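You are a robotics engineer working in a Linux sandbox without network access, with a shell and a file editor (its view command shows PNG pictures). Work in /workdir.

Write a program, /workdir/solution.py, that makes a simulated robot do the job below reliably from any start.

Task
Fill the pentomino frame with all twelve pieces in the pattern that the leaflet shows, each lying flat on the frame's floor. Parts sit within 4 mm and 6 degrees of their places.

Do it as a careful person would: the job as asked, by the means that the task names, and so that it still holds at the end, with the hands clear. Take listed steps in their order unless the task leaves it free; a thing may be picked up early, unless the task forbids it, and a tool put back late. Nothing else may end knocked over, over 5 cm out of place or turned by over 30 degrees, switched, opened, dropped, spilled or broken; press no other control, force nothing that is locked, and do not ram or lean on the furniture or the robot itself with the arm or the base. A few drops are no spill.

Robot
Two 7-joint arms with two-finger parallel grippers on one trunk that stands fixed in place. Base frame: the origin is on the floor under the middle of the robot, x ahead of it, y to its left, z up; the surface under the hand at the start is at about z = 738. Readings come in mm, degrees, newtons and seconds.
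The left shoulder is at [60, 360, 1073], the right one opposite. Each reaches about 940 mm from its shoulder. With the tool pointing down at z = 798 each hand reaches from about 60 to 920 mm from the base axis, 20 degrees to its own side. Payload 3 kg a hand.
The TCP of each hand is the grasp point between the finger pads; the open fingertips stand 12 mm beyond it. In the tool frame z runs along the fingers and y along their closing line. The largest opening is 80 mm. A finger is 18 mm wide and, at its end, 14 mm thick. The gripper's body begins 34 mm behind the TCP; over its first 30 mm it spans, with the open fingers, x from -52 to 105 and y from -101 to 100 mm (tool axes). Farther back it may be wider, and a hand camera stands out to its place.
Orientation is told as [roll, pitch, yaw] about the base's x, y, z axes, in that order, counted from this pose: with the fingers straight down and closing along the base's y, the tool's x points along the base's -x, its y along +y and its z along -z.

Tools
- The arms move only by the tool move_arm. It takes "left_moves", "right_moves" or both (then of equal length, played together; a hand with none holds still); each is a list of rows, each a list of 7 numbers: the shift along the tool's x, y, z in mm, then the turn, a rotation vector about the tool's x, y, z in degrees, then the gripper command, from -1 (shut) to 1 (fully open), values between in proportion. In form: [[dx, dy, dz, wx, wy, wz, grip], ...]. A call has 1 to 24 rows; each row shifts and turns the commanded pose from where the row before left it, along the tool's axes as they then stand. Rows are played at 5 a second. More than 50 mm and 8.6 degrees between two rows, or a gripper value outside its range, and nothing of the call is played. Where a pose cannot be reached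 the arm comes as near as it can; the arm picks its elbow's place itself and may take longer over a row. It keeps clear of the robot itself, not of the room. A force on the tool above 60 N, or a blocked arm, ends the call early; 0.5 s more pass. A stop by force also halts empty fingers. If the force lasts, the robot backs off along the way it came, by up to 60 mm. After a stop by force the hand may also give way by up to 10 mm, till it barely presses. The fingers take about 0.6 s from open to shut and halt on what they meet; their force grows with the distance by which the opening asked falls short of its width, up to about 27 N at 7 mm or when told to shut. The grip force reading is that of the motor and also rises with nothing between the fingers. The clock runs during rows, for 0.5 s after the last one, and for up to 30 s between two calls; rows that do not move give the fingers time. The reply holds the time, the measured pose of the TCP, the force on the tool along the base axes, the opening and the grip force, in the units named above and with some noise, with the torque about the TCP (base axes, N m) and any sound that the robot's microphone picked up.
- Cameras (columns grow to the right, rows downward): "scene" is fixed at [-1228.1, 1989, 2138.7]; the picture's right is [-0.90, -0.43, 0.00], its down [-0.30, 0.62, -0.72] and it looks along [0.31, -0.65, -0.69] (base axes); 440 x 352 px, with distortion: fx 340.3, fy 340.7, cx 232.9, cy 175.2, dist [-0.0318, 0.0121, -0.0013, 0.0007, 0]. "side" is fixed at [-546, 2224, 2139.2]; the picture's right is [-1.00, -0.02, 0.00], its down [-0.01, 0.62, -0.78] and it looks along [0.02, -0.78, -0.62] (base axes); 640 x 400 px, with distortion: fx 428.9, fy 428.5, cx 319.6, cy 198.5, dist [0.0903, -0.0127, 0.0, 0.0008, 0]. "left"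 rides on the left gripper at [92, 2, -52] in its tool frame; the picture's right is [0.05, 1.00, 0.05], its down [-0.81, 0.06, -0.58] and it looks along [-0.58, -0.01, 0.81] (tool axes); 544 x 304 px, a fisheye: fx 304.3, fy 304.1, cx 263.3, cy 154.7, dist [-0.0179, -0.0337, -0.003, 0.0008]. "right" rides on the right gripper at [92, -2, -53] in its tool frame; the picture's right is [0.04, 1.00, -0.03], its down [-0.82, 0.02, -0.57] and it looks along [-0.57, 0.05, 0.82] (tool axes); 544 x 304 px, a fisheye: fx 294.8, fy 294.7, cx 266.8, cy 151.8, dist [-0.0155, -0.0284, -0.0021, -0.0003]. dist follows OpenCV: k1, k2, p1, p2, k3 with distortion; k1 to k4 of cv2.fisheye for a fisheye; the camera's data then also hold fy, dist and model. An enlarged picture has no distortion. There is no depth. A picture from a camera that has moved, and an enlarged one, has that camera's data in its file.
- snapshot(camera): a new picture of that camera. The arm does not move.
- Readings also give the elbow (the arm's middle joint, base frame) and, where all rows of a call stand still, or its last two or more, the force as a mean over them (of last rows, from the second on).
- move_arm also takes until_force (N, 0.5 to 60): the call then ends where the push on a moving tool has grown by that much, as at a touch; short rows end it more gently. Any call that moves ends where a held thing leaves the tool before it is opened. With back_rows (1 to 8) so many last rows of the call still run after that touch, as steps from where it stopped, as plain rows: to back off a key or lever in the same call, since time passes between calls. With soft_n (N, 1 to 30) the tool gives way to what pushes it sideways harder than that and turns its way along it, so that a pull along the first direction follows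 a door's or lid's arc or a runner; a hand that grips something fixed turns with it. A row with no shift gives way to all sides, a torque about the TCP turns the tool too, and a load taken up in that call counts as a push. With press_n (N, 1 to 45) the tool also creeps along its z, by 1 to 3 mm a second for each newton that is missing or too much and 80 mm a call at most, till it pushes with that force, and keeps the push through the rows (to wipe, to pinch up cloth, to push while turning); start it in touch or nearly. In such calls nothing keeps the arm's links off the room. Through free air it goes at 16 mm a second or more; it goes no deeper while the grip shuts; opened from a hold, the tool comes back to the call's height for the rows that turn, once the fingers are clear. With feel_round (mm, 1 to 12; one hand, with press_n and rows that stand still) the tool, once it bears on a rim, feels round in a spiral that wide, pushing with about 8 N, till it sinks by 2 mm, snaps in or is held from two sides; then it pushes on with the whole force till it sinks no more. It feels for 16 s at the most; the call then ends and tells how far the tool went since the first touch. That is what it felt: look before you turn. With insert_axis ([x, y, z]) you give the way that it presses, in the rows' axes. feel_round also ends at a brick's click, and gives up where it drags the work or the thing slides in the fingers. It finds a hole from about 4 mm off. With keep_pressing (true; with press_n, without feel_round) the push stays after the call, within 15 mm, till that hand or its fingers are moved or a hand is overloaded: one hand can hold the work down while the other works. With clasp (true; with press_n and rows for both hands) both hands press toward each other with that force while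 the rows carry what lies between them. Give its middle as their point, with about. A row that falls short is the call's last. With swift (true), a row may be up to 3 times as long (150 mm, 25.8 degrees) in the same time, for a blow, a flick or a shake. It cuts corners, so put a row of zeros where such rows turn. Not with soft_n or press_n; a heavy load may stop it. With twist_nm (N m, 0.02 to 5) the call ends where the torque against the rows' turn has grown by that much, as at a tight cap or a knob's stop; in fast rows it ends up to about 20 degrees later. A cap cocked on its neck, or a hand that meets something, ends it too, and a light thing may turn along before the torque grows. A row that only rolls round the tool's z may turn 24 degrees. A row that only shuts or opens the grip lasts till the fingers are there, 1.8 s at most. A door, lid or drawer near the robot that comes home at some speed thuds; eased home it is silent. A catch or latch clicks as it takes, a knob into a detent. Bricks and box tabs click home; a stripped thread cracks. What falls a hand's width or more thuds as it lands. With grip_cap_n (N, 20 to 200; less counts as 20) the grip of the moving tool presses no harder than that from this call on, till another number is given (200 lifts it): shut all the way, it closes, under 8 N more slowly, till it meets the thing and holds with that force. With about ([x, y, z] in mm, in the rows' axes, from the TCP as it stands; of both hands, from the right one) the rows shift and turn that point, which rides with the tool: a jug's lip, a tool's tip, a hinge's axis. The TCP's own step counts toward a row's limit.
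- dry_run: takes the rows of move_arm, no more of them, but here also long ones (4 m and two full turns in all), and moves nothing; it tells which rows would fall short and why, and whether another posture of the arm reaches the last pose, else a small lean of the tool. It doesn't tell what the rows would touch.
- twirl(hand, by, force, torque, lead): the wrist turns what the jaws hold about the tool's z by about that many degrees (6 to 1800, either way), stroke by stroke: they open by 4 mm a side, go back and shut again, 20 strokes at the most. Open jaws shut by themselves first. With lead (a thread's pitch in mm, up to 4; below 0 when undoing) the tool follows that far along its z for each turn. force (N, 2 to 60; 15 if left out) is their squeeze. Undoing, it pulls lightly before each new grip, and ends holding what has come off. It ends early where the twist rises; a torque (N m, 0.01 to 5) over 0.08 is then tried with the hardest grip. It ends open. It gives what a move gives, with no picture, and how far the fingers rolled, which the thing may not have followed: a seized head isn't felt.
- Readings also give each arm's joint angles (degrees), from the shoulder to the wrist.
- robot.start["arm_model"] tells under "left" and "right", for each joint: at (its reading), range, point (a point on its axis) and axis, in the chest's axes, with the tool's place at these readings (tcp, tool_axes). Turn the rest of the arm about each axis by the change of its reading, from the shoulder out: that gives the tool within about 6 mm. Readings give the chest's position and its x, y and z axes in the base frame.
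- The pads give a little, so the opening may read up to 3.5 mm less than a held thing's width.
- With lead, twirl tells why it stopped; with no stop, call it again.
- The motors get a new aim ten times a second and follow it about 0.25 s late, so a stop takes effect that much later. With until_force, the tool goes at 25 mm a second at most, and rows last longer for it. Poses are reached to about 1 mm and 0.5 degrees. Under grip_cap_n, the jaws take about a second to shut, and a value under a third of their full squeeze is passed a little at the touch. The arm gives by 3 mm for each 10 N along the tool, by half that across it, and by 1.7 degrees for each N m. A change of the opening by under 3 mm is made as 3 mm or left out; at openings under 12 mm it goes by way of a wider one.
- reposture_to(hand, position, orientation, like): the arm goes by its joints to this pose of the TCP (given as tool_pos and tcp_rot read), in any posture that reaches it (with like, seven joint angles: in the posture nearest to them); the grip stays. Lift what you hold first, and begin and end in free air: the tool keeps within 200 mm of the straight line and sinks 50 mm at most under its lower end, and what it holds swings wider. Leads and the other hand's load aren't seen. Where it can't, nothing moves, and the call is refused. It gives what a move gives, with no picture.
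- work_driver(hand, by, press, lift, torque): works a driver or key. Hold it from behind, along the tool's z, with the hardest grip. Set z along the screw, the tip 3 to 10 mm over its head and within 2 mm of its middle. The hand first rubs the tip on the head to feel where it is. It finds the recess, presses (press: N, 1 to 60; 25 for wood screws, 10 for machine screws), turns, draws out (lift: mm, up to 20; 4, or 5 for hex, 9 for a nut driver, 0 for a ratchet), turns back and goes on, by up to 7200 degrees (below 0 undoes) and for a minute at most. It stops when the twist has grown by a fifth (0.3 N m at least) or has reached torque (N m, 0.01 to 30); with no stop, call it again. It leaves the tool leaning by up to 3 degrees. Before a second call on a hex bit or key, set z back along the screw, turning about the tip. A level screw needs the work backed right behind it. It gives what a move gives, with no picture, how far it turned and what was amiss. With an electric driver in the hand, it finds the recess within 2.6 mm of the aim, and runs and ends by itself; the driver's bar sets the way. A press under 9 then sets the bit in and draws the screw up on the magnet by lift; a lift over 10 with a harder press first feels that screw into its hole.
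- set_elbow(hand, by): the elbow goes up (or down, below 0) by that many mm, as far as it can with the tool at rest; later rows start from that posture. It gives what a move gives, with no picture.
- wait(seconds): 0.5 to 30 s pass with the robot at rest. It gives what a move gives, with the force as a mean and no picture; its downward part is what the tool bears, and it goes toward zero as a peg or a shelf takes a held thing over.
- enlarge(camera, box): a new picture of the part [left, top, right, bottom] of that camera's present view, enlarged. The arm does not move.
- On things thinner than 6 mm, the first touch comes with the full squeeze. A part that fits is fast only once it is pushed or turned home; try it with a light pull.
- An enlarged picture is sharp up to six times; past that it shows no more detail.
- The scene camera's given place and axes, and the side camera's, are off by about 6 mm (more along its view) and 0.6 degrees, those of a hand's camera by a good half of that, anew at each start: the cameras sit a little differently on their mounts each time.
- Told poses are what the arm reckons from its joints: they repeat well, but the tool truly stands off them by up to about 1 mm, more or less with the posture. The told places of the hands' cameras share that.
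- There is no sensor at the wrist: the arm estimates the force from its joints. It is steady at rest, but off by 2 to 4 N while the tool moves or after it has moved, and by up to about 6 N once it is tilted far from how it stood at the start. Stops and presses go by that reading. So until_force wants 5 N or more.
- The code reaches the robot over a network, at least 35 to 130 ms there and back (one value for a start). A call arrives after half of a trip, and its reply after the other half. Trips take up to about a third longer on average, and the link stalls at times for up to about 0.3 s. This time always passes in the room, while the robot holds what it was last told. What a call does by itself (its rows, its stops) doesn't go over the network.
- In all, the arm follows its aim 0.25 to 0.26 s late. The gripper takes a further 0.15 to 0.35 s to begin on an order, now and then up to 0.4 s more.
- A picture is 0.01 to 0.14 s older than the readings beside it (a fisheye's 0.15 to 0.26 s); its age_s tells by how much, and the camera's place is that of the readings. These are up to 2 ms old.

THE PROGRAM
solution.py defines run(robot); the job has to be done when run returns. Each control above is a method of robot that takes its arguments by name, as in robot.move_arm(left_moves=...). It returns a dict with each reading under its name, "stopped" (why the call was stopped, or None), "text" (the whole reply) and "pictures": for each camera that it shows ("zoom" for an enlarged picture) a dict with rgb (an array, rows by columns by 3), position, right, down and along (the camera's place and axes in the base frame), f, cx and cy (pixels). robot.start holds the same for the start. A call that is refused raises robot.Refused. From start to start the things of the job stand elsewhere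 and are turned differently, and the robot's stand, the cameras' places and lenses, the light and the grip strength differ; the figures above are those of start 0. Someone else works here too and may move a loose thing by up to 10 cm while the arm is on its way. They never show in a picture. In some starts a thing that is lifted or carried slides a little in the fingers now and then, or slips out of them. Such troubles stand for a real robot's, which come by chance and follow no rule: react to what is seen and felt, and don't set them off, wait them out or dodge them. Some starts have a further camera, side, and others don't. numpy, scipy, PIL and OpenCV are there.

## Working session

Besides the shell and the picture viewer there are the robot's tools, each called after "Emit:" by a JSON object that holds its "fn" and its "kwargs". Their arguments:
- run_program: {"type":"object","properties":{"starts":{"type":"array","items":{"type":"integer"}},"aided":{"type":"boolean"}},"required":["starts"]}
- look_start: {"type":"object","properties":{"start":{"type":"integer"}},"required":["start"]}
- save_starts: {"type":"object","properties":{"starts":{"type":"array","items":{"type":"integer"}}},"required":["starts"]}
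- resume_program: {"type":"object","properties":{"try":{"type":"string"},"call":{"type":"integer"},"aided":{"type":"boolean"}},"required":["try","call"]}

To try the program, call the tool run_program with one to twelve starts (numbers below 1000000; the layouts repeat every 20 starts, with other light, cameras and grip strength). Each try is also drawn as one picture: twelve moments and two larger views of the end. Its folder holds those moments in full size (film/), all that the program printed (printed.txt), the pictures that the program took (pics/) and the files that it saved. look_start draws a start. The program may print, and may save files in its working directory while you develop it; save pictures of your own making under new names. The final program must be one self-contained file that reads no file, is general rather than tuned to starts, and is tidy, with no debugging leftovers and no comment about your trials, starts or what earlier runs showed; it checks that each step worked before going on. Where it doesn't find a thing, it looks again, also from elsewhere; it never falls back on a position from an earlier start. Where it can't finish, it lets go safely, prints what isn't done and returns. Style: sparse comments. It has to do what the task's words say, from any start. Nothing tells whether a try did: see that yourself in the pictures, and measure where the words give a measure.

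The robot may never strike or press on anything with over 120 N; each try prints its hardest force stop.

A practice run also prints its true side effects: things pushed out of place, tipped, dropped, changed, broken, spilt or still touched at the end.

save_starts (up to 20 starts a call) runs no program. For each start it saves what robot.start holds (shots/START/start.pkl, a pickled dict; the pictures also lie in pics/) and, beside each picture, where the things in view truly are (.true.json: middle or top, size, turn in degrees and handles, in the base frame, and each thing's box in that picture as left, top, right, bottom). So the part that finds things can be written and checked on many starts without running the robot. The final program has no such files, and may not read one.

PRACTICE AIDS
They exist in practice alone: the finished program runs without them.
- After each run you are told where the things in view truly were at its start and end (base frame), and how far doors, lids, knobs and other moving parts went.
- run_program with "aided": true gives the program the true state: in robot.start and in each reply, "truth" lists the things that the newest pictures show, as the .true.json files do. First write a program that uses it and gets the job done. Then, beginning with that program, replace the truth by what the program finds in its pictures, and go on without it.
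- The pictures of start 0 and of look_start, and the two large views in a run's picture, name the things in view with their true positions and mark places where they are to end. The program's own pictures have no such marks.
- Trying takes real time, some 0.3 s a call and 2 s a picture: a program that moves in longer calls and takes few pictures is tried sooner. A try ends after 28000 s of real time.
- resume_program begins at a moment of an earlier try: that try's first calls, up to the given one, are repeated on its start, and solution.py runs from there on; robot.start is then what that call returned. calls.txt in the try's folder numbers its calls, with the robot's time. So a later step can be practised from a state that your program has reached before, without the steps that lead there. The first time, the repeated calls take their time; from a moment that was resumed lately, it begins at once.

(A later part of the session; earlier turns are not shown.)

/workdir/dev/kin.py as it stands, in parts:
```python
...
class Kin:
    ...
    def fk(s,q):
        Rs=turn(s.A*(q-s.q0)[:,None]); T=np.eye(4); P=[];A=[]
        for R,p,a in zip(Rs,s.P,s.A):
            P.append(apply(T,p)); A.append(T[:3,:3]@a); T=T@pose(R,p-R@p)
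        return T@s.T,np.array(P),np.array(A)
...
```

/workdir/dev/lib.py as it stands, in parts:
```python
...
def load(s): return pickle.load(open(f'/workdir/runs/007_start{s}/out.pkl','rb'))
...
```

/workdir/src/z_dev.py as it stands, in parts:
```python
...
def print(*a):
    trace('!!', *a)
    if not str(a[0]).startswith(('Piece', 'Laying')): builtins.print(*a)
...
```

```bash
cd /workdir && grep -n "!!\|leant" runs/010_start2/log.txt | head -50 | cut -c1-200; df -h /workdir | tail -1
```

```text
224:392    > the left forearm leant on something, up to 17 N
225:393    > the left forearm leant on something, up to 17 N
253:439 !! Piece I: it did not go in
274:461 !! Piece I: it cannot be gripped where it lies
288:476 !! Piece U: it cannot be gripped where it lies
302:491 !! Piece U: it cannot be gripped where it lies
316:506 !! Piece U: it cannot be gripped where it lies
332:522 !! Piece U: it cannot be gripped where it lies
348:538 !! Piece U: it cannot be gripped where it lies
363:553 !! Piece U: it cannot be gripped where it lies
378:569 !! Piece U: it cannot be gripped where it lies
399:592 !! Piece X: stopped in row 5 (left hand): the force on the tool changed by as much as was asked; the commanded pose now lies on the row's line, as far along as the tool got
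415:611 !! Piece X: it cannot be gripped where it lies
429:628 !! Piece X: it cannot be gripped where it lies
445:646 !! Piece X: it cannot be gripped where it lies
460:666 !! Piece X: stopped in row 5 (left hand): the force on the tool changed by as much as was asked; the commanded pose now lies on the row's line, as far along as the tool got
474:684 !! Piece X: it cannot be gripped where it lies
491:705 !! Piece X: stopped in row 5 (left hand): the force on the tool changed by as much as was asked; the commanded pose now lies on the row's line, as far along as the tool got
507:723 !! Piece F: it cannot be gripped where it lies
522:739 !! Piece F: it cannot be gripped where it lies
541:761 !! Piece N: stopped in row 5 (left hand): the force on the tool changed by as much as was asked; the commanded pose now lies on the row's line, as far along as the tool got
557:780 !! Piece N: it cannot be gripped where it lies
571:797 !! Piece N: it cannot be gripped where it lies
585:814 !! Piece N: it cannot be gripped where it lies
599:831 !! Piece N: it cannot be gripped where it lies
614:851 !! Piece N: stopped in row 5 (left hand): the force on the tool changed by as much as was asked; the commanded pose now lies on the row's line, as far along as the tool got
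631:869 !! Piece F: it cannot be gripped where it lies
650:890 !! Piece F: stopped in row 5 (left hand): the force on the tool changed by as much as was asked; the commanded pose now lies on the row's line, as far along as the tool got
666:909 !! Piece F: it cannot be gripped where it lies
680:929 !! Piece F: stopped in row 5 (left hand): the force on the tool changed by as much as was asked; the commanded pose now lies on the row's line, as far along as the tool got
694:945 !! Piece T: it cannot be gripped where it lies
709:960 !! Piece T: it cannot be gripped where it lies
725:976 !! Piece T: it cannot be gripped where it lies
742:994 !! Piece T: it cannot be gripped where it lies
758:1011 !! Piece T: it cannot be gripped where it lies
772:1027 !! Piece T: it cannot be gripped where it lies
786:1043 !! Piece T: it cannot be gripped where it lies
800:1058 !! Piece Z: it is not where it was seen
821:1080 !! Piece Z: stopped in row 5 (left hand): the force on the tool changed by as much as was asked; the commanded pose now lies on the row's line, as far along as the tool got
835:1096 !! Piece Z: it is not where it was seen
851:1116 !! Piece Z: the fingers did not close on it
872:1143 !! Piece Z: stopped in row 5 (left hand): the force on the tool changed by as much as was asked; the commanded pose now lies on the row's line, as far along as the tool got
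889:1166 !! Piece Z: stopped in row 5 (left hand): the force on the tool changed by as much as was asked; the commanded pose now lies on the row's line, as far along as the tool got
905:1190 !! Piece Z: stopped in row 5 (left hand): the force on the tool changed by as much as was asked; the commanded pose now lies on the row's line, as far along as the tool got
919:1206 !! Piece P: it cannot be gripped where it lies
933:1221 !! Piece P: it cannot be gripped where it lies
949:1245 !! Piece P: it cannot be gripped where it lies
965:1262 !! Piece P: it cannot be gripped where it lies
979:1279 !! Piece P: it cannot be gripped where it lies
992:1295 !! Piece P: it cannot be gripped where it lies
/dev/vda        252G  4.9G   77G   6% /
```

```bash
cd /workdir && sed -n 195,300p runs/010_start2/log.txt | cut -c1-200
```

```text
336 hover 0.93 282.10 [-0.77 0.25 0.43 0.00 -0.01 -0.14]
337 lineup 0 room 2.18 gap 2.22 [0.13 -0.35 0.26] depth 7.24
338 lower 12.59 [-0.13 -0.69 -0.72 0.26]
340 lower 8.84 [0.39 -0.55 0.13 -0.25]
342 held 0.96 66.25 [0.03 -0.01 -0.04 -0.02 0.11 -0.02] swing 0.20
342 home [1.41 -0.47 7.83 0.01 0.01 -0.23]
347 touch 0.18
351 reg 0.98 [-0.24 0.42 -0.19 -0.02 -0.05 -0.13]
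351   seat Z 0.89 [-2.60 0.43 -0.15]
351   seat V 0.82 [1.59 0.04 -0.50]
353 close W left 0.98 (499 -229 754) yaw 51 tilt 0
355 above 0.96 78.00 [-0.11 0.57 0.91 -0.35 -0.62 -0.19]
358 pick W left -1.07 w 37.77 lean 0.00
360 held 0.93 41.75 [-0.57 -0.32 -0.68 0.09 -0.15 0.26] swing -0.29
360 entry [-0.40 -1.73 -0.01] [-0.00 1.00] [-1.00 0.00] yaw 180.26
362 held 0.90 41.75 [-0.26 -0.16 0.16 0.01 -0.05 0.05] swing -0.11
363 hover 0.92 402.45 [-1.36 0.20 0.26 0.01 -0.00 -0.10]
364 lineup 0 room 2.36 gap 2.15 [0.16 0.20 0.01] depth 6.53
365 lower 12.59 [-0.18 -0.24 -0.86 0.01]
367 lower 8.13 [0.48 -0.47 -0.41 -0.00]
369 held 0.87 24.75 [-0.11 0.24 -0.11 -0.13 0.08 0.20] swing 0.47
369 home [-0.59 -0.32 6.88 0.07 -0.11 -0.20]
374 touch 0.18
379 reg 0.98 [0.07 0.25 -0.41 -0.00 -0.03 -0.13]
379   seat V 0.87 [1.54 1.33 -0.33]
379   seat W 0.91 [-0.88 1.24 -0.03]
381 untwist left 29.90 0.30
384 close I right 0.97 (862 -42 767) yaw 11 tilt 0
390 push I left [880.86 15.51 781.78] [-37.00 -64.09 0.00] lean 46.00
392    > the left forearm leant on something, up to 17 N
393    > the left forearm leant on something, up to 17 N
398 close I right 0.97 (833 -81 767) yaw 13 tilt 0
401 push I right [862.61 -73.82 781.93] [-71.48 -19.15 0.00] lean 36.00
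407 close I right 0.90 (770 -99 767) yaw 15 tilt 0
409 above 0.97 81.00 [-0.85 -0.01 0.23 -0.65 0.07 -0.17]
412 pick I right -1.30 w 18.60 lean 0.00
414 held 0.99 40.00 [-0.11 0.33 -0.11 -0.09 0.10 0.03] swing 0.58
414 entry [3.41 -0.06 0.01] [-1.00 -1.00] [0.00 0.00] yaw 0.03
416 held 0.98 41.50 [-0.15 -0.00 0.21 -0.12 -0.03 0.02] swing -0.16
417 hover 0.59 269.20 [0.46 -0.18 0.84 -0.00 0.00 0.11]
418 lineup 0 room 2.32 gap 1.88 [-0.46 0.46 -0.07] depth 5.93
419 lower 12.59 [-0.55 0.35 5.37 -0.07]
421 held 0.99 42.25 [0.03 0.01 -0.05 -0.03 -0.07 -0.02] swing -0.26
422 hover 0.57 275.95 [0.27 -0.24 0.77 -0.00 0.00 0.06]
423 lineup 0 room 2.83 gap 3.16 [0.33 -0.05 -0.00] depth 5.97
424 lower 12.59 [-0.14 0.50 5.39 -0.00]
426 held 0.98 43.00 [-0.03 -0.00 0.03 -0.05 -0.02 -0.01] swing -0.09
427 hover 0.57 275.20 [0.62 -0.16 0.43 -0.00 -0.00 -0.07]
428 lineup 0 room 1.83 gap 2.43 [0.63 -0.73 0.14] depth 5.94
429 lower 12.59 [0.26 -0.61 5.60 0.14]
431 held 0.98 43.75 [0.04 -0.02 -0.04 -0.02 -0.04 0.02] swing -0.15
432 hover 0.59 276.70 [0.61 -0.20 0.54 0.00 -0.00 -0.06]
433 lineup 0 room 3.23 gap 3.60 [0.38 -0.28 0.10] depth 5.99
434 lower 12.59 [-0.13 0.22 5.73 0.10]
436 held 0.99 43.75 [0.02 -0.00 -0.02 -0.01 -0.04 0.01] swing -0.11
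437 hover 0.57 270.20 [0.80 -0.09 0.63 0.00 -0.00 -0.03]
438 lineup 0 room 1.43 gap 1.77 [0.33 -0.71 -0.44] depth 6.02
439 lower 12.59 [0.19 -0.30 5.97 -0.44]
439 !! Piece I: it did not go in
441 lay (602 152 767) yaw -37 tilt 0 lean 0.00
449 reg 0.95 [0.63 -0.02 -0.31 -0.09 0.03 0.19]
449   seat N 0.43 [-1.30 -0.01 -1.37]
449   seat U 0.13 [-0.66 -0.78 -0.24]
449   seat X 0.12 [-2.06 -0.81 -0.09]
449   seat F 0.26 [-2.00 -0.08 -2.21]
449   seat T 0.17 [-0.91 0.53 -0.38]
449   seat Z 0.17 [-2.21 0.36 -0.23]
449   seat P 0.47 [-1.77 0.59 0.58]
449   seat V 0.57 [-0.63 0.72 -0.60]
449   seat W 0.14 [-1.52 0.23 -0.08]
459 found U 0.95 (609 21 778) yaw -96 tilt 0
459 found X 0.88 (609 -1 767) yaw 173 tilt 0
459 found F 0.89 (641 -32 794) yaw -94 tilt 26
459 found T 0.97 (658 -71 778) yaw -96 tilt 0
459 found Z 0.99 (599 -47 800) yaw 83 tilt 21
459 found W 1.00 (600 -80 767) yaw -98 tilt 0
459 found I 0.88 (553 -68 754) yaw 173 tilt 0
459 found Y 0.99 (605 -315 778) yaw -179 tilt 18
461 close W right 0.99 (598 -83 779) yaw -98 tilt 0
461 !! Piece I: it cannot be gripped where it lies
464 reg 0.94 [0.52 -0.01 -0.02 -0.07 0.04 0.12]
464   seat N 0.43 [-0.99 -0.62 -0.28]
464   seat P 0.45 [-2.33 0.76 0.21]
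464   seat V 0.64 [-0.39 0.76 -0.99]
474 found U 0.95 (609 21 778) yaw -96 tilt 0
474 found X 0.97 (608 -3 780) yaw -7 tilt 23
474 found F 0.95 (642 -30 778) yaw -95 tilt 0
474 found T 0.97 (650 -75 802) yaw -102 tilt 21
474 found Z 0.98 (598 -48 805) yaw 83 tilt 22
474 found W 0.98 (600 -80 767) yaw -98 tilt 0
474 found I 0.88 (553 -68 754) yaw 173 tilt 0
474 found Y 0.98 (606 -315 772) yaw -175 tilt 8
476 close X right 0.98 (607 -7 778) yaw -7 tilt 0
476 !! Piece U: it cannot be gripped where it lies
479 reg 0.94 [0.77 -0.18 -0.05 -0.09 0.04 0.07]
479   seat N 0.44 [-0.91 -0.85 0.26]
479   seat P 0.66 [-1.05 0.81 0.10]
479   seat V 0.50 [-0.90 0.59 0.22]
489 found U 0.95 (609 21 778) yaw -96 tilt 0
489 found X 0.89 (609 -1 767) yaw 173 tilt 0
489 found F 0.92 (642 -31 793) yaw -93 tilt 33
489 found T 0.97 (658 -70 778) yaw -96 tilt 0
489 found Z 0.90 (601 -46 795) yaw 84 tilt 25
489 found W 0.88 (600 -80 767) yaw -97 tilt 0
489 found I 0.89 (551 -72 763) yaw 173 tilt 6
489 found Y 0.92 (612 -313 754) yaw -178 tilt 0
```

```bash
cd /workdir && rm -f runs/010_start2/rec.pkl.bak; grep -n "leant\|!!\|REFUSED" runs/010_start{4,12,13,18}/log.txt | cut -c1-220; cat dev/pic.py dev/res.py; ls runs/010_start2/pics | sed -n 200,300p | tr '\n' ' '
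```

```text
runs/010_start4/log.txt:111:189 !! Piece F: stopped in row 5 (right hand): the force on the tool changed by as much as was asked; the commanded pose now lies on the row's line, as far along as the tool got
runs/010_start4/log.txt:149:253 !! Piece T: it is not under the fingers
runs/010_start4/log.txt:311:513 !! All twelve pieces are in place.
runs/010_start12/log.txt:146:250 !! Piece Z: stopped in row 8 (right hand): the held thing left the tool; the commanded pose is now the measured one
runs/010_start12/log.txt:181:318 !! Piece P: it cannot be gripped where it lies
runs/010_start12/log.txt:277:466 !! Piece Y: the arm fell short of its pose
runs/010_start12/log.txt:282:486 !! Piece Y: the arm fell short of its pose
runs/010_start12/log.txt:290:508 !! Piece Y: the arm fell short of its pose
runs/010_start12/log.txt:320:570 !! All twelve pieces are in place.
runs/010_start13/log.txt:55:88 !! Piece N: the arm fell short of its pose
runs/010_start13/log.txt:58:90 !! Laying a piece down failed: the arm fell short of its pose
runs/010_start13/log.txt:61:92 !! Laying a piece down failed: the arm fell short of its pose
runs/010_start13/log.txt:64:94 !! Laying a piece down failed: the arm fell short of its pose
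runs/010_start13/log.txt:280:444 !! All twelve pieces are in place.
runs/010_start18/log.txt:292:469 !! All twelve pieces are in place.
import sys,pickle,cv2,numpy as np,glob
st,C=pickle.load(open(glob.glob('/workdir/runs/'+sys.argv[1])[0]+'/rec.pkl','rb'))
ims=[]
for n in map(int,sys.argv[2:]):
    while not C[n-1][2].get('pictures'): n-=1
    p=list(C[n-1][2]['pictures'].values())[0]
    im=cv2.resize(np.asarray(p['rgb'])[::-1,::-1,::-1].copy(),(420,420),interpolation=cv2.INTER_AREA)
    cv2.putText(im,str(n),(5,20),0,.6,(0,255,255),2); ims.append(im)
c=min(3,len(ims))
while len(ims)%c: ims.append(ims[0]*0)
cv2.imwrite('/workdir/dev/o.png',np.vstack([np.hstack(ims[i:i+c]) for i in range(0,len(ims),c)]))
import sys,glob,re,pickle,numpy as np
for d in sorted(glob.glob('/workdir/runs/%s_*'%sys.argv[1])):
    L=open(d+'/log.txt').read().splitlines()
    extra=''
    if len(sys.argv)<3:
        st,C=pickle.load(open(d+'/rec.pkl','rb')); R=[r for _,_,r in C if 'left_elbow' in r]
        extra='elbow %.0f %.0f'%(max(r['left_elbow'][1] for r in R),min(r['right_elbow'][1] for r in R))
        extra+=' '+' '.join('%s %d'%(k,sum(l.split()[1:2]==[k] for l in L)) for k in ('entry','hover','lay','push','elbow','untwist'))
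        extra+=' '+' '.join(l for l in R[-1]['text'].split('\n') if 'so far' in l)
    print('==',d.split('/')[-1],re.sub(r'\.\d+','',L[-1]),extra); k=0
    for l in L:
        if re.search(sys.argv[2] if len(sys.argv)>2 else '!! (?!All)|CRASH|Error|leant|limit',l):
            k+=1
            if k<12 or len(sys.argv)>2: print('  ',l[:150])
1163_zoom.png 1165_zoom.json 1165_zoom.png 1167_zoom.json 1167_zoom.png 1168_zoom.json 1168_zoom.png 1171_zoom.json 1171_zoom.png 1173_zoom.json 1173_zoom.png 1176_zoom.json 1176_zoom.png 1178_zoom.json 1178_zoom.png 1181_zoom.json 1181_zoom.png 1183_zoom.json 1183_zoom.png 1190_zoom.json 1190_zoom.png 1191_zoom.json 1191_zoom.png 1195_zoom.json 1195_zoom.png 1197_zoom.json 1197_zoom.png 1200_zoom.json 1200_zoom.png 1202_zoom.json 1202_zoom.png 1205_zoom.json 1205_zoom.png 120_zoom.json 120_zoom.png 1212_zoom.json 1212_zoom.png 1217_zoom.json 1217_zoom.png 1218_zoom.json 1218_zoom.png 1221_zoom.json 1221_zoom.png 1223_zoom.json 1223_zoom.png 1226_zoom.json 1226_zoom.png 1228_zoom.json 1228_zoom.png 1230_zoom.json 1230_zoom.png 1235_zoom.json 1235_zoom.png 1240_zoom.json 1240_zoom.png 1241_zoom.json 1241_zoom.png 1244_zoom.json 1244_zoom.png 1246_zoom.json 1246_zoom.png 1249_zoom.json 1249_zoom.png 1251_zoom.json 1251_zoom.png 1254_zoom.json 1254_zoom.png 125_zoom.json 125_zoom.png 1260_zoom.json 1260_zoom.png 1264_zoom.json 1264_zoom.png 1265_zoom.json 1265_zoom.png 1268_zoom.json 1268_zoom.png 126_zoom.json 126_zoom.png 1270_zoom.json 1270_zoom.png 1273_zoom.json 1273_zoom.png 1275_zoom.json 1275_zoom.png 1277_zoom.json 1277_zoom.png 1279_zoom.json 1279_zoom.png 1280_zoom.json 1280_zoom.png 1283_zoom.json 1283_zoom.png 1285_zoom.json 1285_zoom.png 1288_zoom.json 1288_zoom.png 1290_zoom.json 1290_zoom.png 1292_zoom.json 1292_zoom.png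 
```

```bash
cd /workdir/dev && cat > pic.py <<'E'
import sys,cv2,numpy as np,glob,os
d=glob.glob('/workdir/runs/'+sys.argv[1])[0]
ims=[]
for n in map(int,sys.argv[2:]):
    while not os.path.exists('%s/pics/%03d_zoom.png'%(d,n)): n-=1
    im=cv2.imread('%s/pics/%03d_zoom.png'%(d,n))[::-1,::-1].copy()
    s=420/max(im.shape[:2]); im=cv2.resize(im,None,fx=s,fy=s,interpolation=cv2.INTER_AREA)
    o=np.zeros((420,420,3),np.uint8); o[:im.shape[0],:im.shape[1]]=im[:420,:420]
    cv2.putText(o,str(n),(5,20),0,.6,(0,255,255),2); ims.append(o)
c=min(3,len(ims))
while len(ims)%c: ims.append(ims[0]*0)
cv2.imwrite('/workdir/dev/o.png',np.vstack([np.hstack(ims[i:i+c]) for i in range(0,len(ims),c)]))
E
python3 pic.py 010_start2 378 379 384 407 417 449; sed -n 376,420p ../runs/010_start2/calls.txt | tr '\n' ';'; sed -n 120,195p ../runs/010_start2/log.txt | grep "seat\|reg"
```

```text
376 507.0 s move_arm;377 508.3 s move_arm;378 508.4 s enlarge;379 508.5 s enlarge;380 513.2 s move_arm;381 514.9 s reposture_to;382 517.9 s move_arm;383 519.2 s move_arm;384 519.3 s enlarge;385 528.0 s move_arm;386 528.9 s move_arm;387 531.9 s move_arm;388 535.0 s move_arm;389 536.5 s move_arm;390 537.3 s move_arm;391 538.9 s move_arm;392 542.4 s move_arm;393 543.8 s move_arm;394 547.5 s move_arm;395 550.5 s move_arm;396 551.7 s move_arm;397 555.3 s move_arm;398 555.4 s enlarge;399 561.0 s move_arm;400 562.7 s move_arm;401 563.5 s move_arm;402 565.2 s move_arm;403 568.8 s move_arm;404 570.2 s move_arm;405 574.0 s move_arm;406 577.1 s move_arm;407 577.2 s enlarge;408 580.5 s move_arm;409 580.5 s enlarge;410 582.2 s move_arm;411 583.5 s move_arm;412 584.3 s move_arm;413 585.4 s move_arm;414 585.5 s enlarge;415 589.0 s move_arm;416 589.1 s enlarge;417 589.2 s enlarge;418 590.5 s move_arm;419 591.6 s move_arm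;420 593.2 s move_arm;231 reg 0.97 [0.21 0.72 0.59 -0.08 0.04 -0.05]
231   seat F 0.95 [0.29 1.16 0.35]
260 reg 0.97 [0.11 0.68 0.28 -0.04 0.03 -0.07]
260   seat F 0.75 [0.24 1.97 -0.38]
260   seat T 0.79 [0.13 0.29 -0.13]
290 reg 0.98 [-0.34 0.49 -0.16 -0.02 -0.03 -0.13]
290   seat N 0.92 [-0.63 0.89 -0.39]
290   seat U 0.92 [-0.84 0.34 -0.00]
290   seat X 0.89 [-1.78 0.49 -0.12]
290   seat F 0.95 [-1.08 0.91 -0.63]
290   seat T 0.99 [0.08 0.83 -0.28]
290   seat Z 0.92 [-2.16 0.45 -0.07]
321 reg 0.99 [0.13 0.66 0.45 -0.05 0.03 -0.09]
321   seat Z 0.83 [-1.94 0.38 0.23]
321   seat P 0.95 [-0.11 0.29 -0.21]
```

View /workdir/dev/o.png

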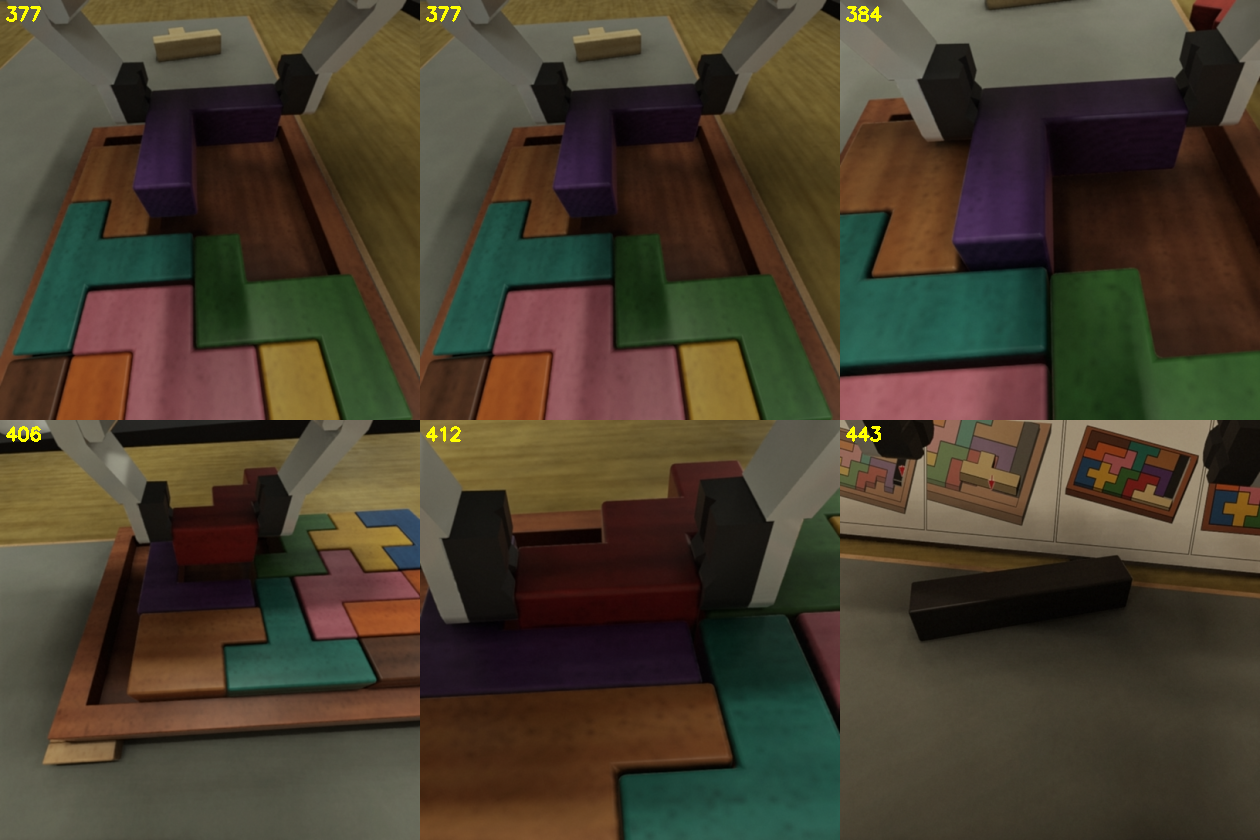

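```bash
cd /workdir/dev && cat > pic.py <<'E'
import sys,cv2,numpy as np,glob,os
d=glob.glob('/workdir/runs/'+sys.argv[1])[0]
calls=[int(l.split()[0]) for l in open(d+'/calls.txt') if 'enlarge' in l]
files=sorted(glob.glob(d+'/pics/*_zoom.png'),key=lambda f:int(os.path.basename(f).split('_')[0]))
M=dict(zip(calls,files))
ims=[]
for n in map(int,sys.argv[2:]):
    while n not in M: n-=1
    im=cv2.imread(M[n])[::-1,::-1].copy()
    s=420/max(im.shape[:2]); im=cv2.resize(im,None,fx=s,fy=s,interpolation=cv2.INTER_AREA)
    o=np.zeros((420,420,3),np.uint8); o[:im.shape[0],:im.shape[1]]=im[:420,:420]
    cv2.putText(o,str(n),(5,20),0,.6,(0,255,255),2); ims.append(o)
c=min(3,len(ims))
while len(ims)%c: ims.append(ims[0]*0)
cv2.imwrite('/workdir/dev/o.png',np.vstack([np.hstack(ims[i:i+c]) for i in range(0,len(ims),c)]))
print(len(calls),len(files))
E
python3 pic.py 010_start2 378 379 398 407 417 449
```

```text
1274 1274
```

View /workdir/dev/o.png

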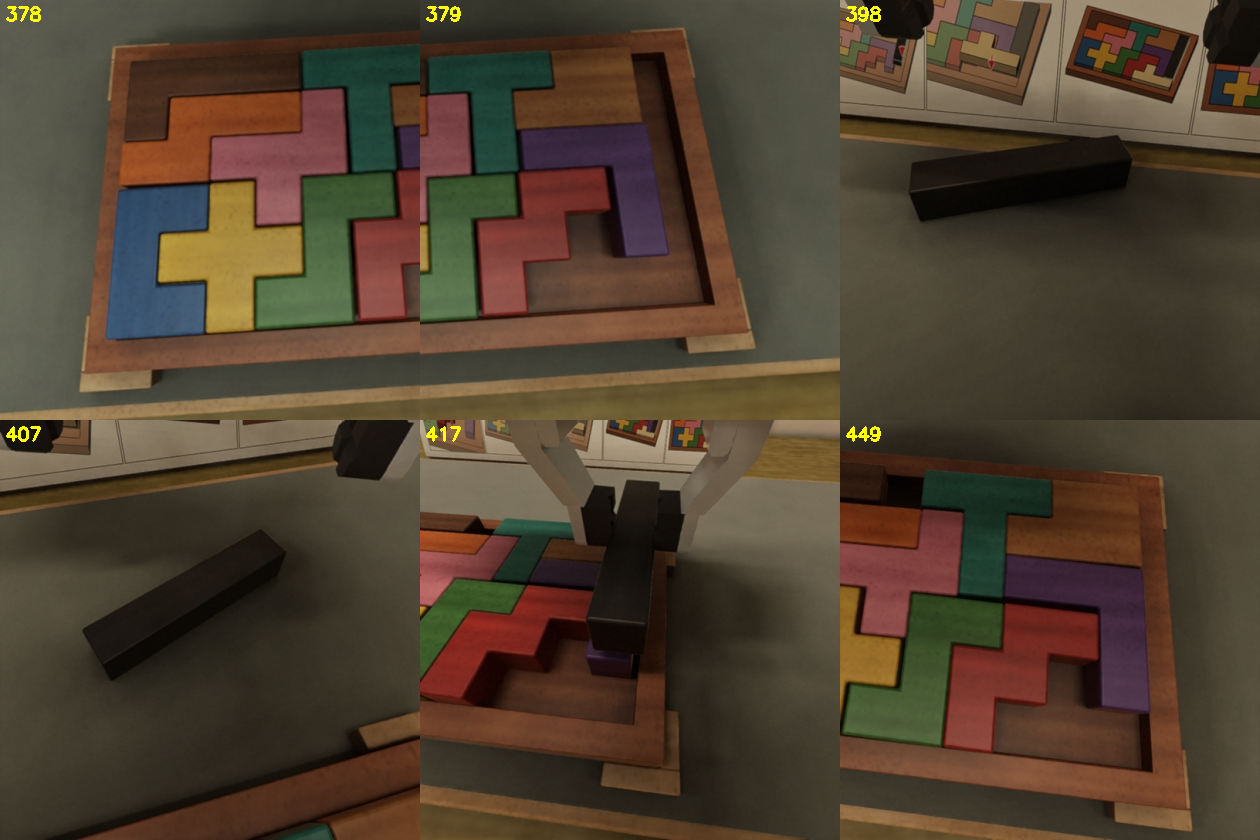

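```bash
cd /workdir/dev && cat kin.py | head -60; cat > slim.py <<'E'
import sys,pickle,glob
for f in glob.glob('/workdir/runs/%s*/rec.pkl'%sys.argv[1]):
    st,C=pickle.load(open(f,'rb'))
    for _,_,r in C[520:]:
        for p in (r.get('pictures') or {}).values(): p.pop('rgb',None)
    pickle.dump((st,C),open(f,'wb'))
E
python3 slim.py 010_start2; cat rd.py; python3 rd.py 010_start2 left 381 385 386 387 388 389 390 391 392 393 394
```

```text
from lib import *
class Kin:
    def __init__(s,st,h):
        m=st['arm_model'][h]; s.q0=np.array(m['at']); s.P=np.array(m['point'])+st['chest position']; s.A=unit(np.array(m['axis']))
        s.T=pose(np.array(m['tool_axes']).T,np.array(m['tcp'])+st['chest position']); s.rng=np.array(m['range'])
    def fk(s,q):
        Rs=turn(s.A*(q-s.q0)[:,None]); T=np.eye(4); P=[];A=[]
        for R,p,a in zip(Rs,s.P,s.A):
            P.append(apply(T,p)); A.append(T[:3,:3]@a); T=T@pose(R,p-R@p)
        return T@s.T,np.array(P),np.array(A)
    def follow(s,q,goal,W=np.ones(7)):
        for _ in range(3):
            T,P,A=s.fk(q); J=np.c_[np.cross(A,T[:3,3]-P)/1000,A].T*W
            e=np.r_[(goal[:3,3]-T[:3,3])/1000,np.radians(turn_of(goal@inverse(T)))]
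            q=q+np.degrees(W*(J.T@np.linalg.solve(J@J.T+1e-4*np.eye(6),e)))
        return q
if __name__=='__main__':
  for run in sys.argv[1:]:
    st,C=pickle.load(open(f'/workdir/runs/{run}/rec.pkl','rb')); prev=st; E=[]
    K={h:Kin(st,h) for h in ('left','right')}
    for n,(nm,k,r) in enumerate(C,1):
        if nm=='move_arm':
            h='left' if 'left_moves' in k else 'right'; q0=q=np.array(prev[h+'_joint angles']); T=K[h].fk(q)[0]
            if not r['stopped']:
                for row in k[h+'_moves']:
                    T=T@pose(turn(row[3:6]),row[:3]); q=K[h].follow(q,T)
                d=K[h].fk(q)[1][3]-r[h+'_elbow']
                if np.abs(q-q0).max()>15: E.append(np.linalg.norm(d))
                if np.linalg.norm(d)>25 and n<400: print(n,h,np.round(q0),np.round(q),np.round(r[h+'_joint angles']),np.round(d))
        if 'left_elbow' in r: prev=r
    print(run,len(E),np.percentile(E,[50,90,99]))
    for h in K: print(h,'max |elbow y|',max(abs(r[h+'_elbow'][1]) for _,_,r in C if 'left_elbow' in r))
import sys,pickle,glob
st,C=pickle.load(open(glob.glob('/workdir/runs/'+sys.argv[1])[0]+'/rec.pkl','rb')); h=sys.argv[2]
for n in map(int,sys.argv[3:]):
    nm,k,r=C[n-1]
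    if h+'_tool_pos' in r: print(n,nm[:4],r['t'],r[h+'_tool_pos'],r[h+'_tcp_rot'],r[h+'_force'],r[h+'_width'],len(k.get(h+'_moves',[])),k.get('until_force'),[round(x) for x in r[h+'_joint angles']],(r['stopped'] or '')[:70])
381 repo 514.9 [410.0, 389.6, 1062.6] [0.0, -0.1, 0.0] [0.1, 1.0, 0.8] 79.7 0 None [-4, -35, 0, 154, 0, 62, -5] 
385 move 528.0 [410.5, 389.6, 1061.9] [0.0, -0.2, 0.0] [2.0, 0.2, 0.2] 79.7 0 None [-4, -35, 0, 154, 0, 61, -5] 
386 move 528.9 [410.3, 389.7, 1062.0] [0.0, -0.2, 0.0] [0.8, 0.9, -0.1] 79.7 0 None [-4, -35, 0, 154, 0, 61, -5] 
387 move 531.9 [619.2, 222.6, 961.3] [19.2, -6.6, -88.8] [0.8, 0.4, -0.1] 0.0 12 None [15, 7, -1, 135, 4, 18, -77] 
388 move 535.0 [828.0, 56.6, 861.7] [17.8, 37.4, -169.1] [-1.7, 0.8, -0.6] 0.0 12 None [18, 55, 1, 82, -30, 4, -127] 
389 move 536.5 [880.3, 15.2, 805.4] [0.2, 45.9, 163.4] [-0.5, 1.0, -1.0] 0.0 5 None [18, 79, 6, 47, -35, 10, -148] 
390 move 537.3 [880.5, 15.3, 805.6] [0.2, 45.9, 163.4] [-0.4, 0.9, -0.9] 0.0 1 None [18, 79, 6, 47, -35, 10, -148] 
391 move 538.9 [880.6, 15.0, 781.6] [0.3, 45.9, 163.4] [-2.1, 0.9, -0.3] 0.0 5 8 [18, 85, 7, 40, -34, 11, -150] 
392 move 542.4 [844.0, -49.6, 784.7] [0.4, 46.2, 163.6] [-0.5, 3.4, 2.8] 0.0 15 10 [26, 81, -1, 46, -37, 10, -136] 
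393 move 543.8 [845.6, -45.4, 805.3] [0.2, 45.9, 163.4] [-2.3, 0.6, -0.4] 0.0 4 None [25, 76, 0, 50, -38, 10, -136] 
394 move 547.5 [651.0, 148.7, 936.7] [25.5, 1.2, -109.1] [0.9, 1.3, -1.0] 0.0 13 None [20, 17, -1, 128, -5, 10, -85] 
```

```bash
cd /workdir/dev && cat > t1.py <<'E'
from kin import *
st,C=pickle.load(open('/workdir/runs/010_start2/rec.pkl','rb'))
K=Kin(st,'left')
print(K.rng)
for n in (388,389,391,392,393):
    q=np.array(C[n-1][2]['left_joint angles']); T,P,A=K.fk(q)
    print(n,np.round(P[3]),np.round(P[5]),np.round(A[4],2),np.round(A[5],2))
K=Kin(st,'right')
for n in (402,403):
    q=np.array(C[n-1][2]['right_joint angles']); T,P,A=K.fk(q)
    print(n,np.round(q),np.round(P[3]),np.round(P[5]),np.round(A[4],2),np.round(A[5],2))
print(st['arm_model']['left'])
E
python3 t1.py; grep -m3 "size\|frame" ../runs/010_start2/log.txt; cat ../src/a_geom.py
```

```text
[[-164.  164.]
 [ -99.   99.]
 [-164.  164.]
 [   6.  174.]
 [-164.  164.]
 [ -33.  179.]
 [-209.  119.]]
388 [ 350.  264. 1189.] [657. 156. 969.] [-0.65  0.23  0.72] [0.62 0.71 0.34]
389 [ 367.  251. 1053.] [702. 118. 896.] [-0.75  0.32  0.58] [0.6  0.7  0.38]
391 [ 363.  250. 1021.] [700. 116. 870.] [-0.76  0.33  0.57] [0.59 0.73 0.36]
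392 [ 353.  219. 1043.] [676.  65. 882.] [-0.73  0.34  0.59] [0.67 0.56 0.49]
393 [ 355.  220. 1068.] [678.  68. 904.] [-0.73  0.34  0.6 ] [0.67 0.56 0.49]
402 [  19.   76.    9.   45.  -52.   44. -100.] [ 364. -242. 1067.] [704. -92. 940.] [ 0.77  0.38 -0.51] [-0.64  0.51 -0.58]
403 [ 18.  58.   6.  78. -63.  34. -82.] [ 353. -256. 1173.] [ 651. -120.  957.] [ 0.63  0.31 -0.71] [-0.78  0.24 -0.58]
{'at': [15.33, -8.5, 4.9, 125.61, 0.84, 62.85, 19.86], 'range': [[-164.0, 164.0], [-99.0, 99.0], [-164.0, 164.0], [6.0, 174.0], [-164.0, 164.0], [-33.0, 179.0], [-209.0, 119.0]], 'point': [[60.0, 360.0, 0.0], [60.0, 360.0, 0.0], [14.9, 372.4, 312.5], [91.5, 344.1, 324.7], [448.0, 214.4, 222.9], [448.0, 214.4, 222.9], [530.8, 184.6, 115.9]], 'axis': [[0.0, 0.0, -1.0], [0.2644, 0.9644, 0.0], [0.1426, -0.0391, -0.989], [0.3449, 0.9386, 0.0126], [-0.8373, 0.3015, 0.4562], [0.3386, 0.9409, -0.0004], [0.0, 0.0004, 1.0]], 'slides': [False, False, False, False, False, False, False], 'tcp': [530.8, 184.6, 15.9], 'tool_axes': [[-1.0, -0.0012, 0.0], [-0.0012, 1.0, -0.0004], [0.0, -0.0004, -1.0]]}
3 frame 0.93 222.25 [631.53 -40.29 760.97]
31 size 19.17 [632.42 -40.17 757.35] -96.90 [0.05 -0.05]
"""Fills the pentomino frame in the pattern and order that the leaflet shows."""
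import contextlib
import itertools

import cv2
import numpy as np
from scipy.ndimage import gaussian_filter1d
from scipy.optimize import least_squares, linear_sum_assignment, linprog
from scipy.spatial.transform import Rotation

UP = np.array([0.0, 0.0, 1.0])
FINGERS_DOWN = np.diag([-1.0, 1.0, -1.0])


# Poses are 4 x 4 matrices in mm; angles are in degrees.

def pose(rotation=None, position=(0, 0, 0)):
    result = np.eye(4)
    if rotation is not None:
        result[:3, :3] = rotation
    result[:3, 3] = position
    return result


def inverse(t):
    return pose(t[:3, :3].T, -t[:3, :3].T @ t[:3, 3])


def apply(t, points):
    return np.asarray(points, float) @ t[:3, :3].T + t[:3, 3]


def turn(vector):
    return Rotation.from_rotvec(vector, degrees=True).as_matrix()


def turn_of(rotation):
    return Rotation.from_matrix(rotation[:3, :3]).as_rotvec(degrees=True)


def yawed(angle):
    return turn([0, 0, angle])


def yaw_of(t):
    return np.degrees(np.arctan2(t[1, 0], t[0, 0]))


def angle_between(a, b):
    return np.degrees(np.arccos(np.clip(unit(a) @ unit(b), -1, 1)))


def wrapped(angle):
    return (angle + 180) % 360 - 180


def unit(v):
    return v / (np.linalg.norm(v, axis=-1, keepdims=True) + 1e-12)


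def shifted(t, by):
    return pose(t[:3, :3], t[:3, 3] + by)


def alike(a, b, distance, angle):
    off = inverse(a) @ b
    return np.linalg.norm(off[:3, 3]) < distance and np.linalg.norm(turn_of(off)) < angle


def levelled(place, height):
    return pose(yawed(yaw_of(place)), [place[0, 3], place[1, 3], height])


def tool_rotation(yaw, pitch=0.0):
    return yawed(yaw) @ turn([0, pitch, 0]) @ FINGERS_DOWN
```

```bash
cd /workdir && sed -n 44,72p runs/010_start13/log.txt | cut -c1-200; echo; sed -n 104,113p runs/010_start4/log.txt | cut -c1-200;  sed -n 143,152p runs/010_start4/log.txt | cut -c1-200; echo; sed -n 141,186p runs/010_start12/log.txt | cut -c1-170; sed -n 272,310p runs/010_start12/log.txt | cut -c1-170
```

```text
67 held 0.91 29.75 [-0.06 -0.05 0.02 -0.04 0.04 -0.03] swing 0.23
67 home [-0.25 0.36 -0.29 0.00 0.05 0.19]
73 touch -0.00
77 reg 0.98 [-0.06 0.03 -0.15 -0.03 0.03 -0.03]
77   seat L 0.91 [-0.41 -0.07 -0.07]
80 close N right 0.97 (489 270 761) yaw -163 tilt 12
82 above 0.98 75.00 [0.27 -0.22 0.08 0.13 0.34 0.03]
85 pick N right -0.32 w 37.32 lean 12.32
87 held 0.94 56.00 [0.28 0.19 0.07 -0.06 -0.02 -0.08] swing -0.32
87 entry [1.27 -2.08 -0.01] [1.00 -0.00] [0.00 1.00] yaw 89.92
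88    > right hand out of reach, approached as far as the arm can: row 2 (row 2: the arm would meet the other arm; short by 4.0 mm and 0.0 degrees)
88 !! Piece N: the arm fell short of its pose
89 lay (551 218 767) yaw -146 tilt 0 lean 0.00
90    > right hand out of reach, approached as far as the arm can: row 1 (row 1: the arm would meet the other arm; short by 6.0 mm and 0.0 degrees)
90 !! Laying a piece down failed: the arm fell short of its pose
91 lay (554 220 767) yaw 124 tilt 0 lean 0.00
92    > right hand out of reach, approached as far as the arm can: row 1 (row 1: the arm would meet the other arm; short by 6.0 mm and 0.0 degrees)
92 !! Laying a piece down failed: the arm fell short of its pose
93 lay (551 216 767) yaw -116 tilt 0 lean 0.00
94    > right hand out of reach, approached as far as the arm can: row 1 (row 1: the arm would meet the other arm; short by 6.0 mm and 0.0 degrees)
94 !! Laying a piece down failed: the arm fell short of its pose
101 reg 0.98 [-0.15 -0.21 -0.07 -0.03 -0.04 0.08]
110 found N 0.89 (487 269 762) yaw -163 tilt 12
110 found U 0.90 (701 439 774) yaw 71 tilt 14
110 found X 0.88 (682 247 778) yaw -71 tilt 27
110 found F 0.94 (721 -271 767) yaw 1 tilt 0
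110 found T 0.94 (825 -175 770) yaw 101 tilt 4
110 found Z 0.97 (578 -152 776) yaw 87 tilt 16
110 found P 0.99 (755 18 754) yaw -136 tilt 0

180 touch 0.26
184 reg 0.99 [-0.36 0.77 -0.07 -0.01 0.01 -0.08]
184   seat N 0.94 [0.94 0.91 -0.22]
184   seat U 0.63 [0.08 1.98 -0.14]
184   seat X 0.99 [-0.21 -0.63 0.21]
186 close F right 0.97 (794 -393 760) yaw -132 tilt 0
188 above 0.97 100.00 [0.66 0.01 0.36 -0.00 -0.09 0.05]
189 !! Piece F: stopped in row 5 (right hand): the force on the tool changed by as much as was asked; the commanded pose now lies on the row's line, as far along as the tool got
192 reg 0.98 [-0.17 1.44 -0.55 0.06 0.03 -0.15]
192   seat U 0.98 [0.11 -0.38 -0.23]
239 above 0.96 90.00 [0.65 0.28 -0.18 0.17 -0.34 0.06]
242 pick T left -1.15 w 56.15 lean 10.00
244 held 0.95 74.00 [0.86 0.72 -0.86 0.03 0.33 -0.12] swing 0.41
244 lay (620 80 759) yaw 173 tilt 0 lean 10.00
251 close T right 0.98 (621 80 759) yaw 173 tilt 0
253 above 0.25 92.00 [-0.24 -0.09 -0.22 -0.04 -0.08 -0.68]
253 !! Piece T: it is not under the fingers
256 reg 0.99 [0.17 0.58 -0.34 -0.07 -0.02 -0.04]
266 found T 0.99 (633 164 759) yaw 172 tilt 0
266 found Z 0.90 (859 -35 759) yaw -144 tilt 0

244 above 0.95 69.75 [0.45 0.55 -0.46 0.23 -0.11 0.03]
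247 pick Z right -1.16 w 19.06 lean 0.00
249 held 0.96 31.25 [-0.23 -0.14 0.50 -0.32 -0.01 0.28] swing -0.16
249 entry [1.64 -2.01 0.03] [-0.00 1.00] [-1.00 0.00] yaw 90.28
250    > stopped in row 8 (right hand): the held thing left the tool; the commanded pose is now the measured one
250 !! Piece Z: stopped in row 8 (right hand): the held thing left the tool; the commanded pose is now the measured one
254 reg 0.94 [-0.11 0.50 -0.02 -0.12 0.03 0.07]
256 untwist right 24.90 0.50
257    > left hand out of reach, approached as far as the arm can: row 1
257 elbow left [-56.00 419.80 1371.80] [-55.00 376.00 1378.00] 25.93 [-0.45 0.14 0.45 -0.02 0.02 0.17]
266 found Z 0.84 (746 -166 774) yaw -147 tilt 3
266 found P 0.72 (758 -192 785) yaw 8 tilt 32
266 found V 0.85 (721 126 754) yaw 83 tilt 0
266 found W 0.99 (653 85 740) yaw 55 tilt 0
266 found I 1.00 (816 -74 754) yaw 1 tilt 0
266 found Y 0.93 (528 -337 751) yaw -103 tilt 5
266 found P 0.79 (766 -191 786) yaw -169 tilt 66
268 found P 0.68 (766 -191 786) yaw -169 tilt 66
268 found P 0.75 (766 -191 786) yaw -169 tilt 66
270 found P 0.80 (634 -43 766) yaw -4 tilt 0
270 found P 0.77 (634 -43 766) yaw -4 tilt 0
288 found P 0.76 (634 -43 766) yaw -4 tilt 0
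288 found P 0.84 (521 -329 749) yaw 87 tilt 106
290 close Z right 0.96 (747 -166 775) yaw -146 tilt 4
292 above 0.96 92.00 [-0.14 0.31 -0.27 0.12 0.25 0.11]
295 pick Z right -0.66 w 58.36 lean 3.57
297 held 0.96 74.00 [0.04 -0.16 0.31 0.31 -0.12 -0.09] swing -0.32
297 entry [1.64 -2.06 0.03] [-0.00 1.00] [-1.00 0.00] yaw 89.91
299 held 0.94 74.00 [0.06 -0.02 0.10 0.18 -0.20 0.12] swing -0.48
300 hover 0.90 161.50 [-0.36 0.16 -0.01 -0.01 0.01 -0.02]
301 lineup 0 room 2.15 gap 1.95 [-0.51 -0.44 -0.22] depth 6.24
302 lower 12.82 [-0.40 -0.64 -0.17 0.18]
304 lower 7.84 [-0.02 -0.37 0.41 0.30]
306 held 0.96 73.00 [0.21 -0.00 -0.12 0.11 0.02 -0.01] swing 0.03
306 home [-1.19 -0.14 7.17 0.20 -0.00 0.31]
311 touch 0.05
315 reg 0.96 [-0.23 0.85 -0.09 -0.10 0.03 0.05]
315   seat X 1.00 [-1.06 -0.42 -0.15]
315   seat F 0.95 [-0.70 0.36 -0.17]
318 close P left 0.72 (541 -343 722) yaw 88 tilt 72
318 !! Piece P: it cannot be gripped where it lies
322 reg 0.97 [-0.23 0.76 0.62 -0.17 0.13 -0.09]
332 found P 0.86 (787 -187 754) yaw -169 tilt 0
332 found V 0.96 (718 127 760) yaw 81 tilt 11
332 found W 0.99 (649 82 754) yaw 55 tilt 0
332 found I 1.00 (816 -74 754) yaw 1 tilt 0
461   seat V 0.96 [-0.63 0.69 0.05]
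461   seat W 0.92 [-1.85 -0.12 -0.13]
461   seat I 0.99 [-1.11 -0.57 0.09]
463 close Y right 0.89 (531 -338 746) yaw -103 tilt 26
466    > left hand out of reach, approached as far as the arm can: row 5 (row 5: the arm would meet the other arm; short by 15.0 mm and 4.0 degrees)
466 !! Piece Y: the arm fell short of its pose
471 reg 0.96 [-0.24 0.67 0.04 -0.06 0.10 -0.04]
481 found Y 0.91 (528 -337 749) yaw -103 tilt 2
483 close Y right 0.88 (530 -338 747) yaw -103 tilt 25
486    > left hand out of reach, approached as far as the arm can: row 3 (row 3: the arm would meet the other arm; short by 11.0 mm and 2.0 degrees)
486 !! Piece Y: the arm fell short of its pose
491 reg 0.96 [-0.20 0.70 0.01 -0.07 -0.01 0.06]
501 found Y 0.90 (528 -336 753) yaw -103 tilt 2
503 close Y right 0.96 (530 -338 747) yaw -103 tilt 25
505 untwist right 21.70 0.30
507    > left hand out of reach, approached as far as the arm can: row 1
507 elbow left [272.00 181.00 1245.90] [253.80 168.10 1251.90] 37.65 [-98.42 -597.65 216.98 3.06 -20.62 10.51]
508    > left hand out of reach, approached as far as the arm can: row 3 (row 3: the arm would meet the other arm; short by 8.0 mm and 0.0 degrees)
508 !! Piece Y: the arm fell short of its pose
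513 reg 0.96 [0.05 0.61 0.16 -0.07 0.08 -0.11]
523 found Y 0.91 (527 -336 752) yaw -103 tilt 4
525 close Y right 0.90 (531 -339 747) yaw -103 tilt 26
527 above 0.96 81.50 [0.12 0.03 0.43 -0.13 -0.32 0.27]
530 pick Y right -0.56 w 19.06 lean 5.56
532 held 0.93 28.50 [0.35 -0.28 -0.48 -0.25 0.01 0.13] swing 0.02
532 lay (612 98 754) yaw 86 tilt 0 lean 20.00
538    > right hand out of reach, approached as far as the arm can: row 1
538 elbow right [226.90 -128.20 1232.10] [246.90 -147.80 1236.10] 37.71 [0.53 0.36 -0.19 0.08 -0.10 0.05]
540 close Y right 0.99 (612 99 754) yaw 86 tilt 0
542 above 0.95 77.50 [-0.27 0.00 0.36 0.45 -0.22 -0.05]
545 pick Y right -1.16 w 19.06 lean 0.00
547 held 0.97 29.25 [-0.33 -0.28 0.33 -0.29 -0.06 0.28] swing -0.23
547 entry [-1.02 -2.58 0.33] [-1.00 1.00] [0.00 0.00] yaw 180.28
549    > right hand out of reach, approached as far as the arm can: row 1
549 elbow right [316.00 -362.20 1276.00] [296.90 -307.10 1291.00] -39.99 [-40.33 -218.36 -18.27 0.23 -0.65 -165.98]
551 held 0.97 29.25 [0.27 -0.03 -0.20 0.01 0.00 0.10] swing 0.20
552 hover 0.96 391.68 [0.05 0.09 0.19 -0.01 0.01 0.00]
553 lineup 0 room 1.15 gap 1.06 [0.18 0.32 0.20] depth 5.80
554 lower 12.82 [-0.25 0.69 -1.13 0.20]
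```

```bash
cd /workdir/dev && python3 - <<'E'
import cv2,glob,numpy as np
ims=[]
for s in (17,2,13,5,8,11):
    f=glob.glob('/workdir/shots/%d/pics/*scene.png'%s)[0]
    ims.append(cv2.resize(cv2.imread(f),(520,416)))
cv2.imwrite('o.png',np.vstack([np.hstack(ims[:3]),np.hstack(ims[3:])]))
E
python3 rd.py 010_start17 right 240 241 242 245 249; python3 res.py 010 | cut -c1-200 | grep ==
```

```text
240 move 335.2 [670.1, -78.8, 818.9] [-0.1, 0.1, 79.0] [1.4, 0.7, -0.6] 0.0 2 None [46, 44, -24, 97, 24, 44, -68] 
241 set_ 336.2 [670.2, -78.5, 819.1] [-0.1, 0.1, 79.0] [0.9, -0.7, -0.4] 0.0 0 None [40, 42, -17, 98, 16, 43, -64] 
242 move 340.1 [683.9, -62.0, 910.2] [-0.1, 15.1, -10.7] [0.6, -0.1, 0.5] 79.9 16 None [42, 46, -27, 76, 28, 77, 21] 
245 move 345.0 [425.8, -368.9, 1051.3] [0.1, 0.7, -0.1] [0.9, -1.3, 0.0] 79.9 11 None [35, -37, -34, 151, -22, 64, 17] stopped in row 11 (right hand): the arm was blocked; the commanded pos
249 set_ 352.6 [425.5, -368.5, 1051.2] [0.2, 0.7, -0.1] [1.0, 0.5, 0.5] 79.9 0 None [17, -32, -17, 152, -10, 60, 7] 
== 010_start12 570 end: real 703 cpu 77 sim 834 elbow 503 -444 entry 13 hover 12 lay 3 push 0 elbow 11 untwist 4 
== 010_start13 444 end: real 516 cpu 37 sim 605 elbow 441 -463 entry 13 hover 12 lay 3 push 1 elbow 11 untwist 3 
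== 010_start17 714 end: real 892 cpu 76 sim 1148 elbow 469 -476 entry 11 hover 11 lay 3 push 0 elbow 42 untwist 1 stops so far: 1
== 010_start18 469 end: real 535 cpu 30 sim 650 elbow 449 -463 entry 13 hover 12 lay 3 push 0 elbow 25 untwist 5 
== 010_start2 3339 end: real 6205 cpu 1824 sim 6782 elbow 503 -495 entry 11 hover 15 lay 3 push 9 elbow 108 untwist 19 
== 010_start4 513 end: real 607 cpu 41 sim 744 elbow 519 -468 entry 13 hover 12 lay 4 push 1 elbow 15 untwist 4 
```

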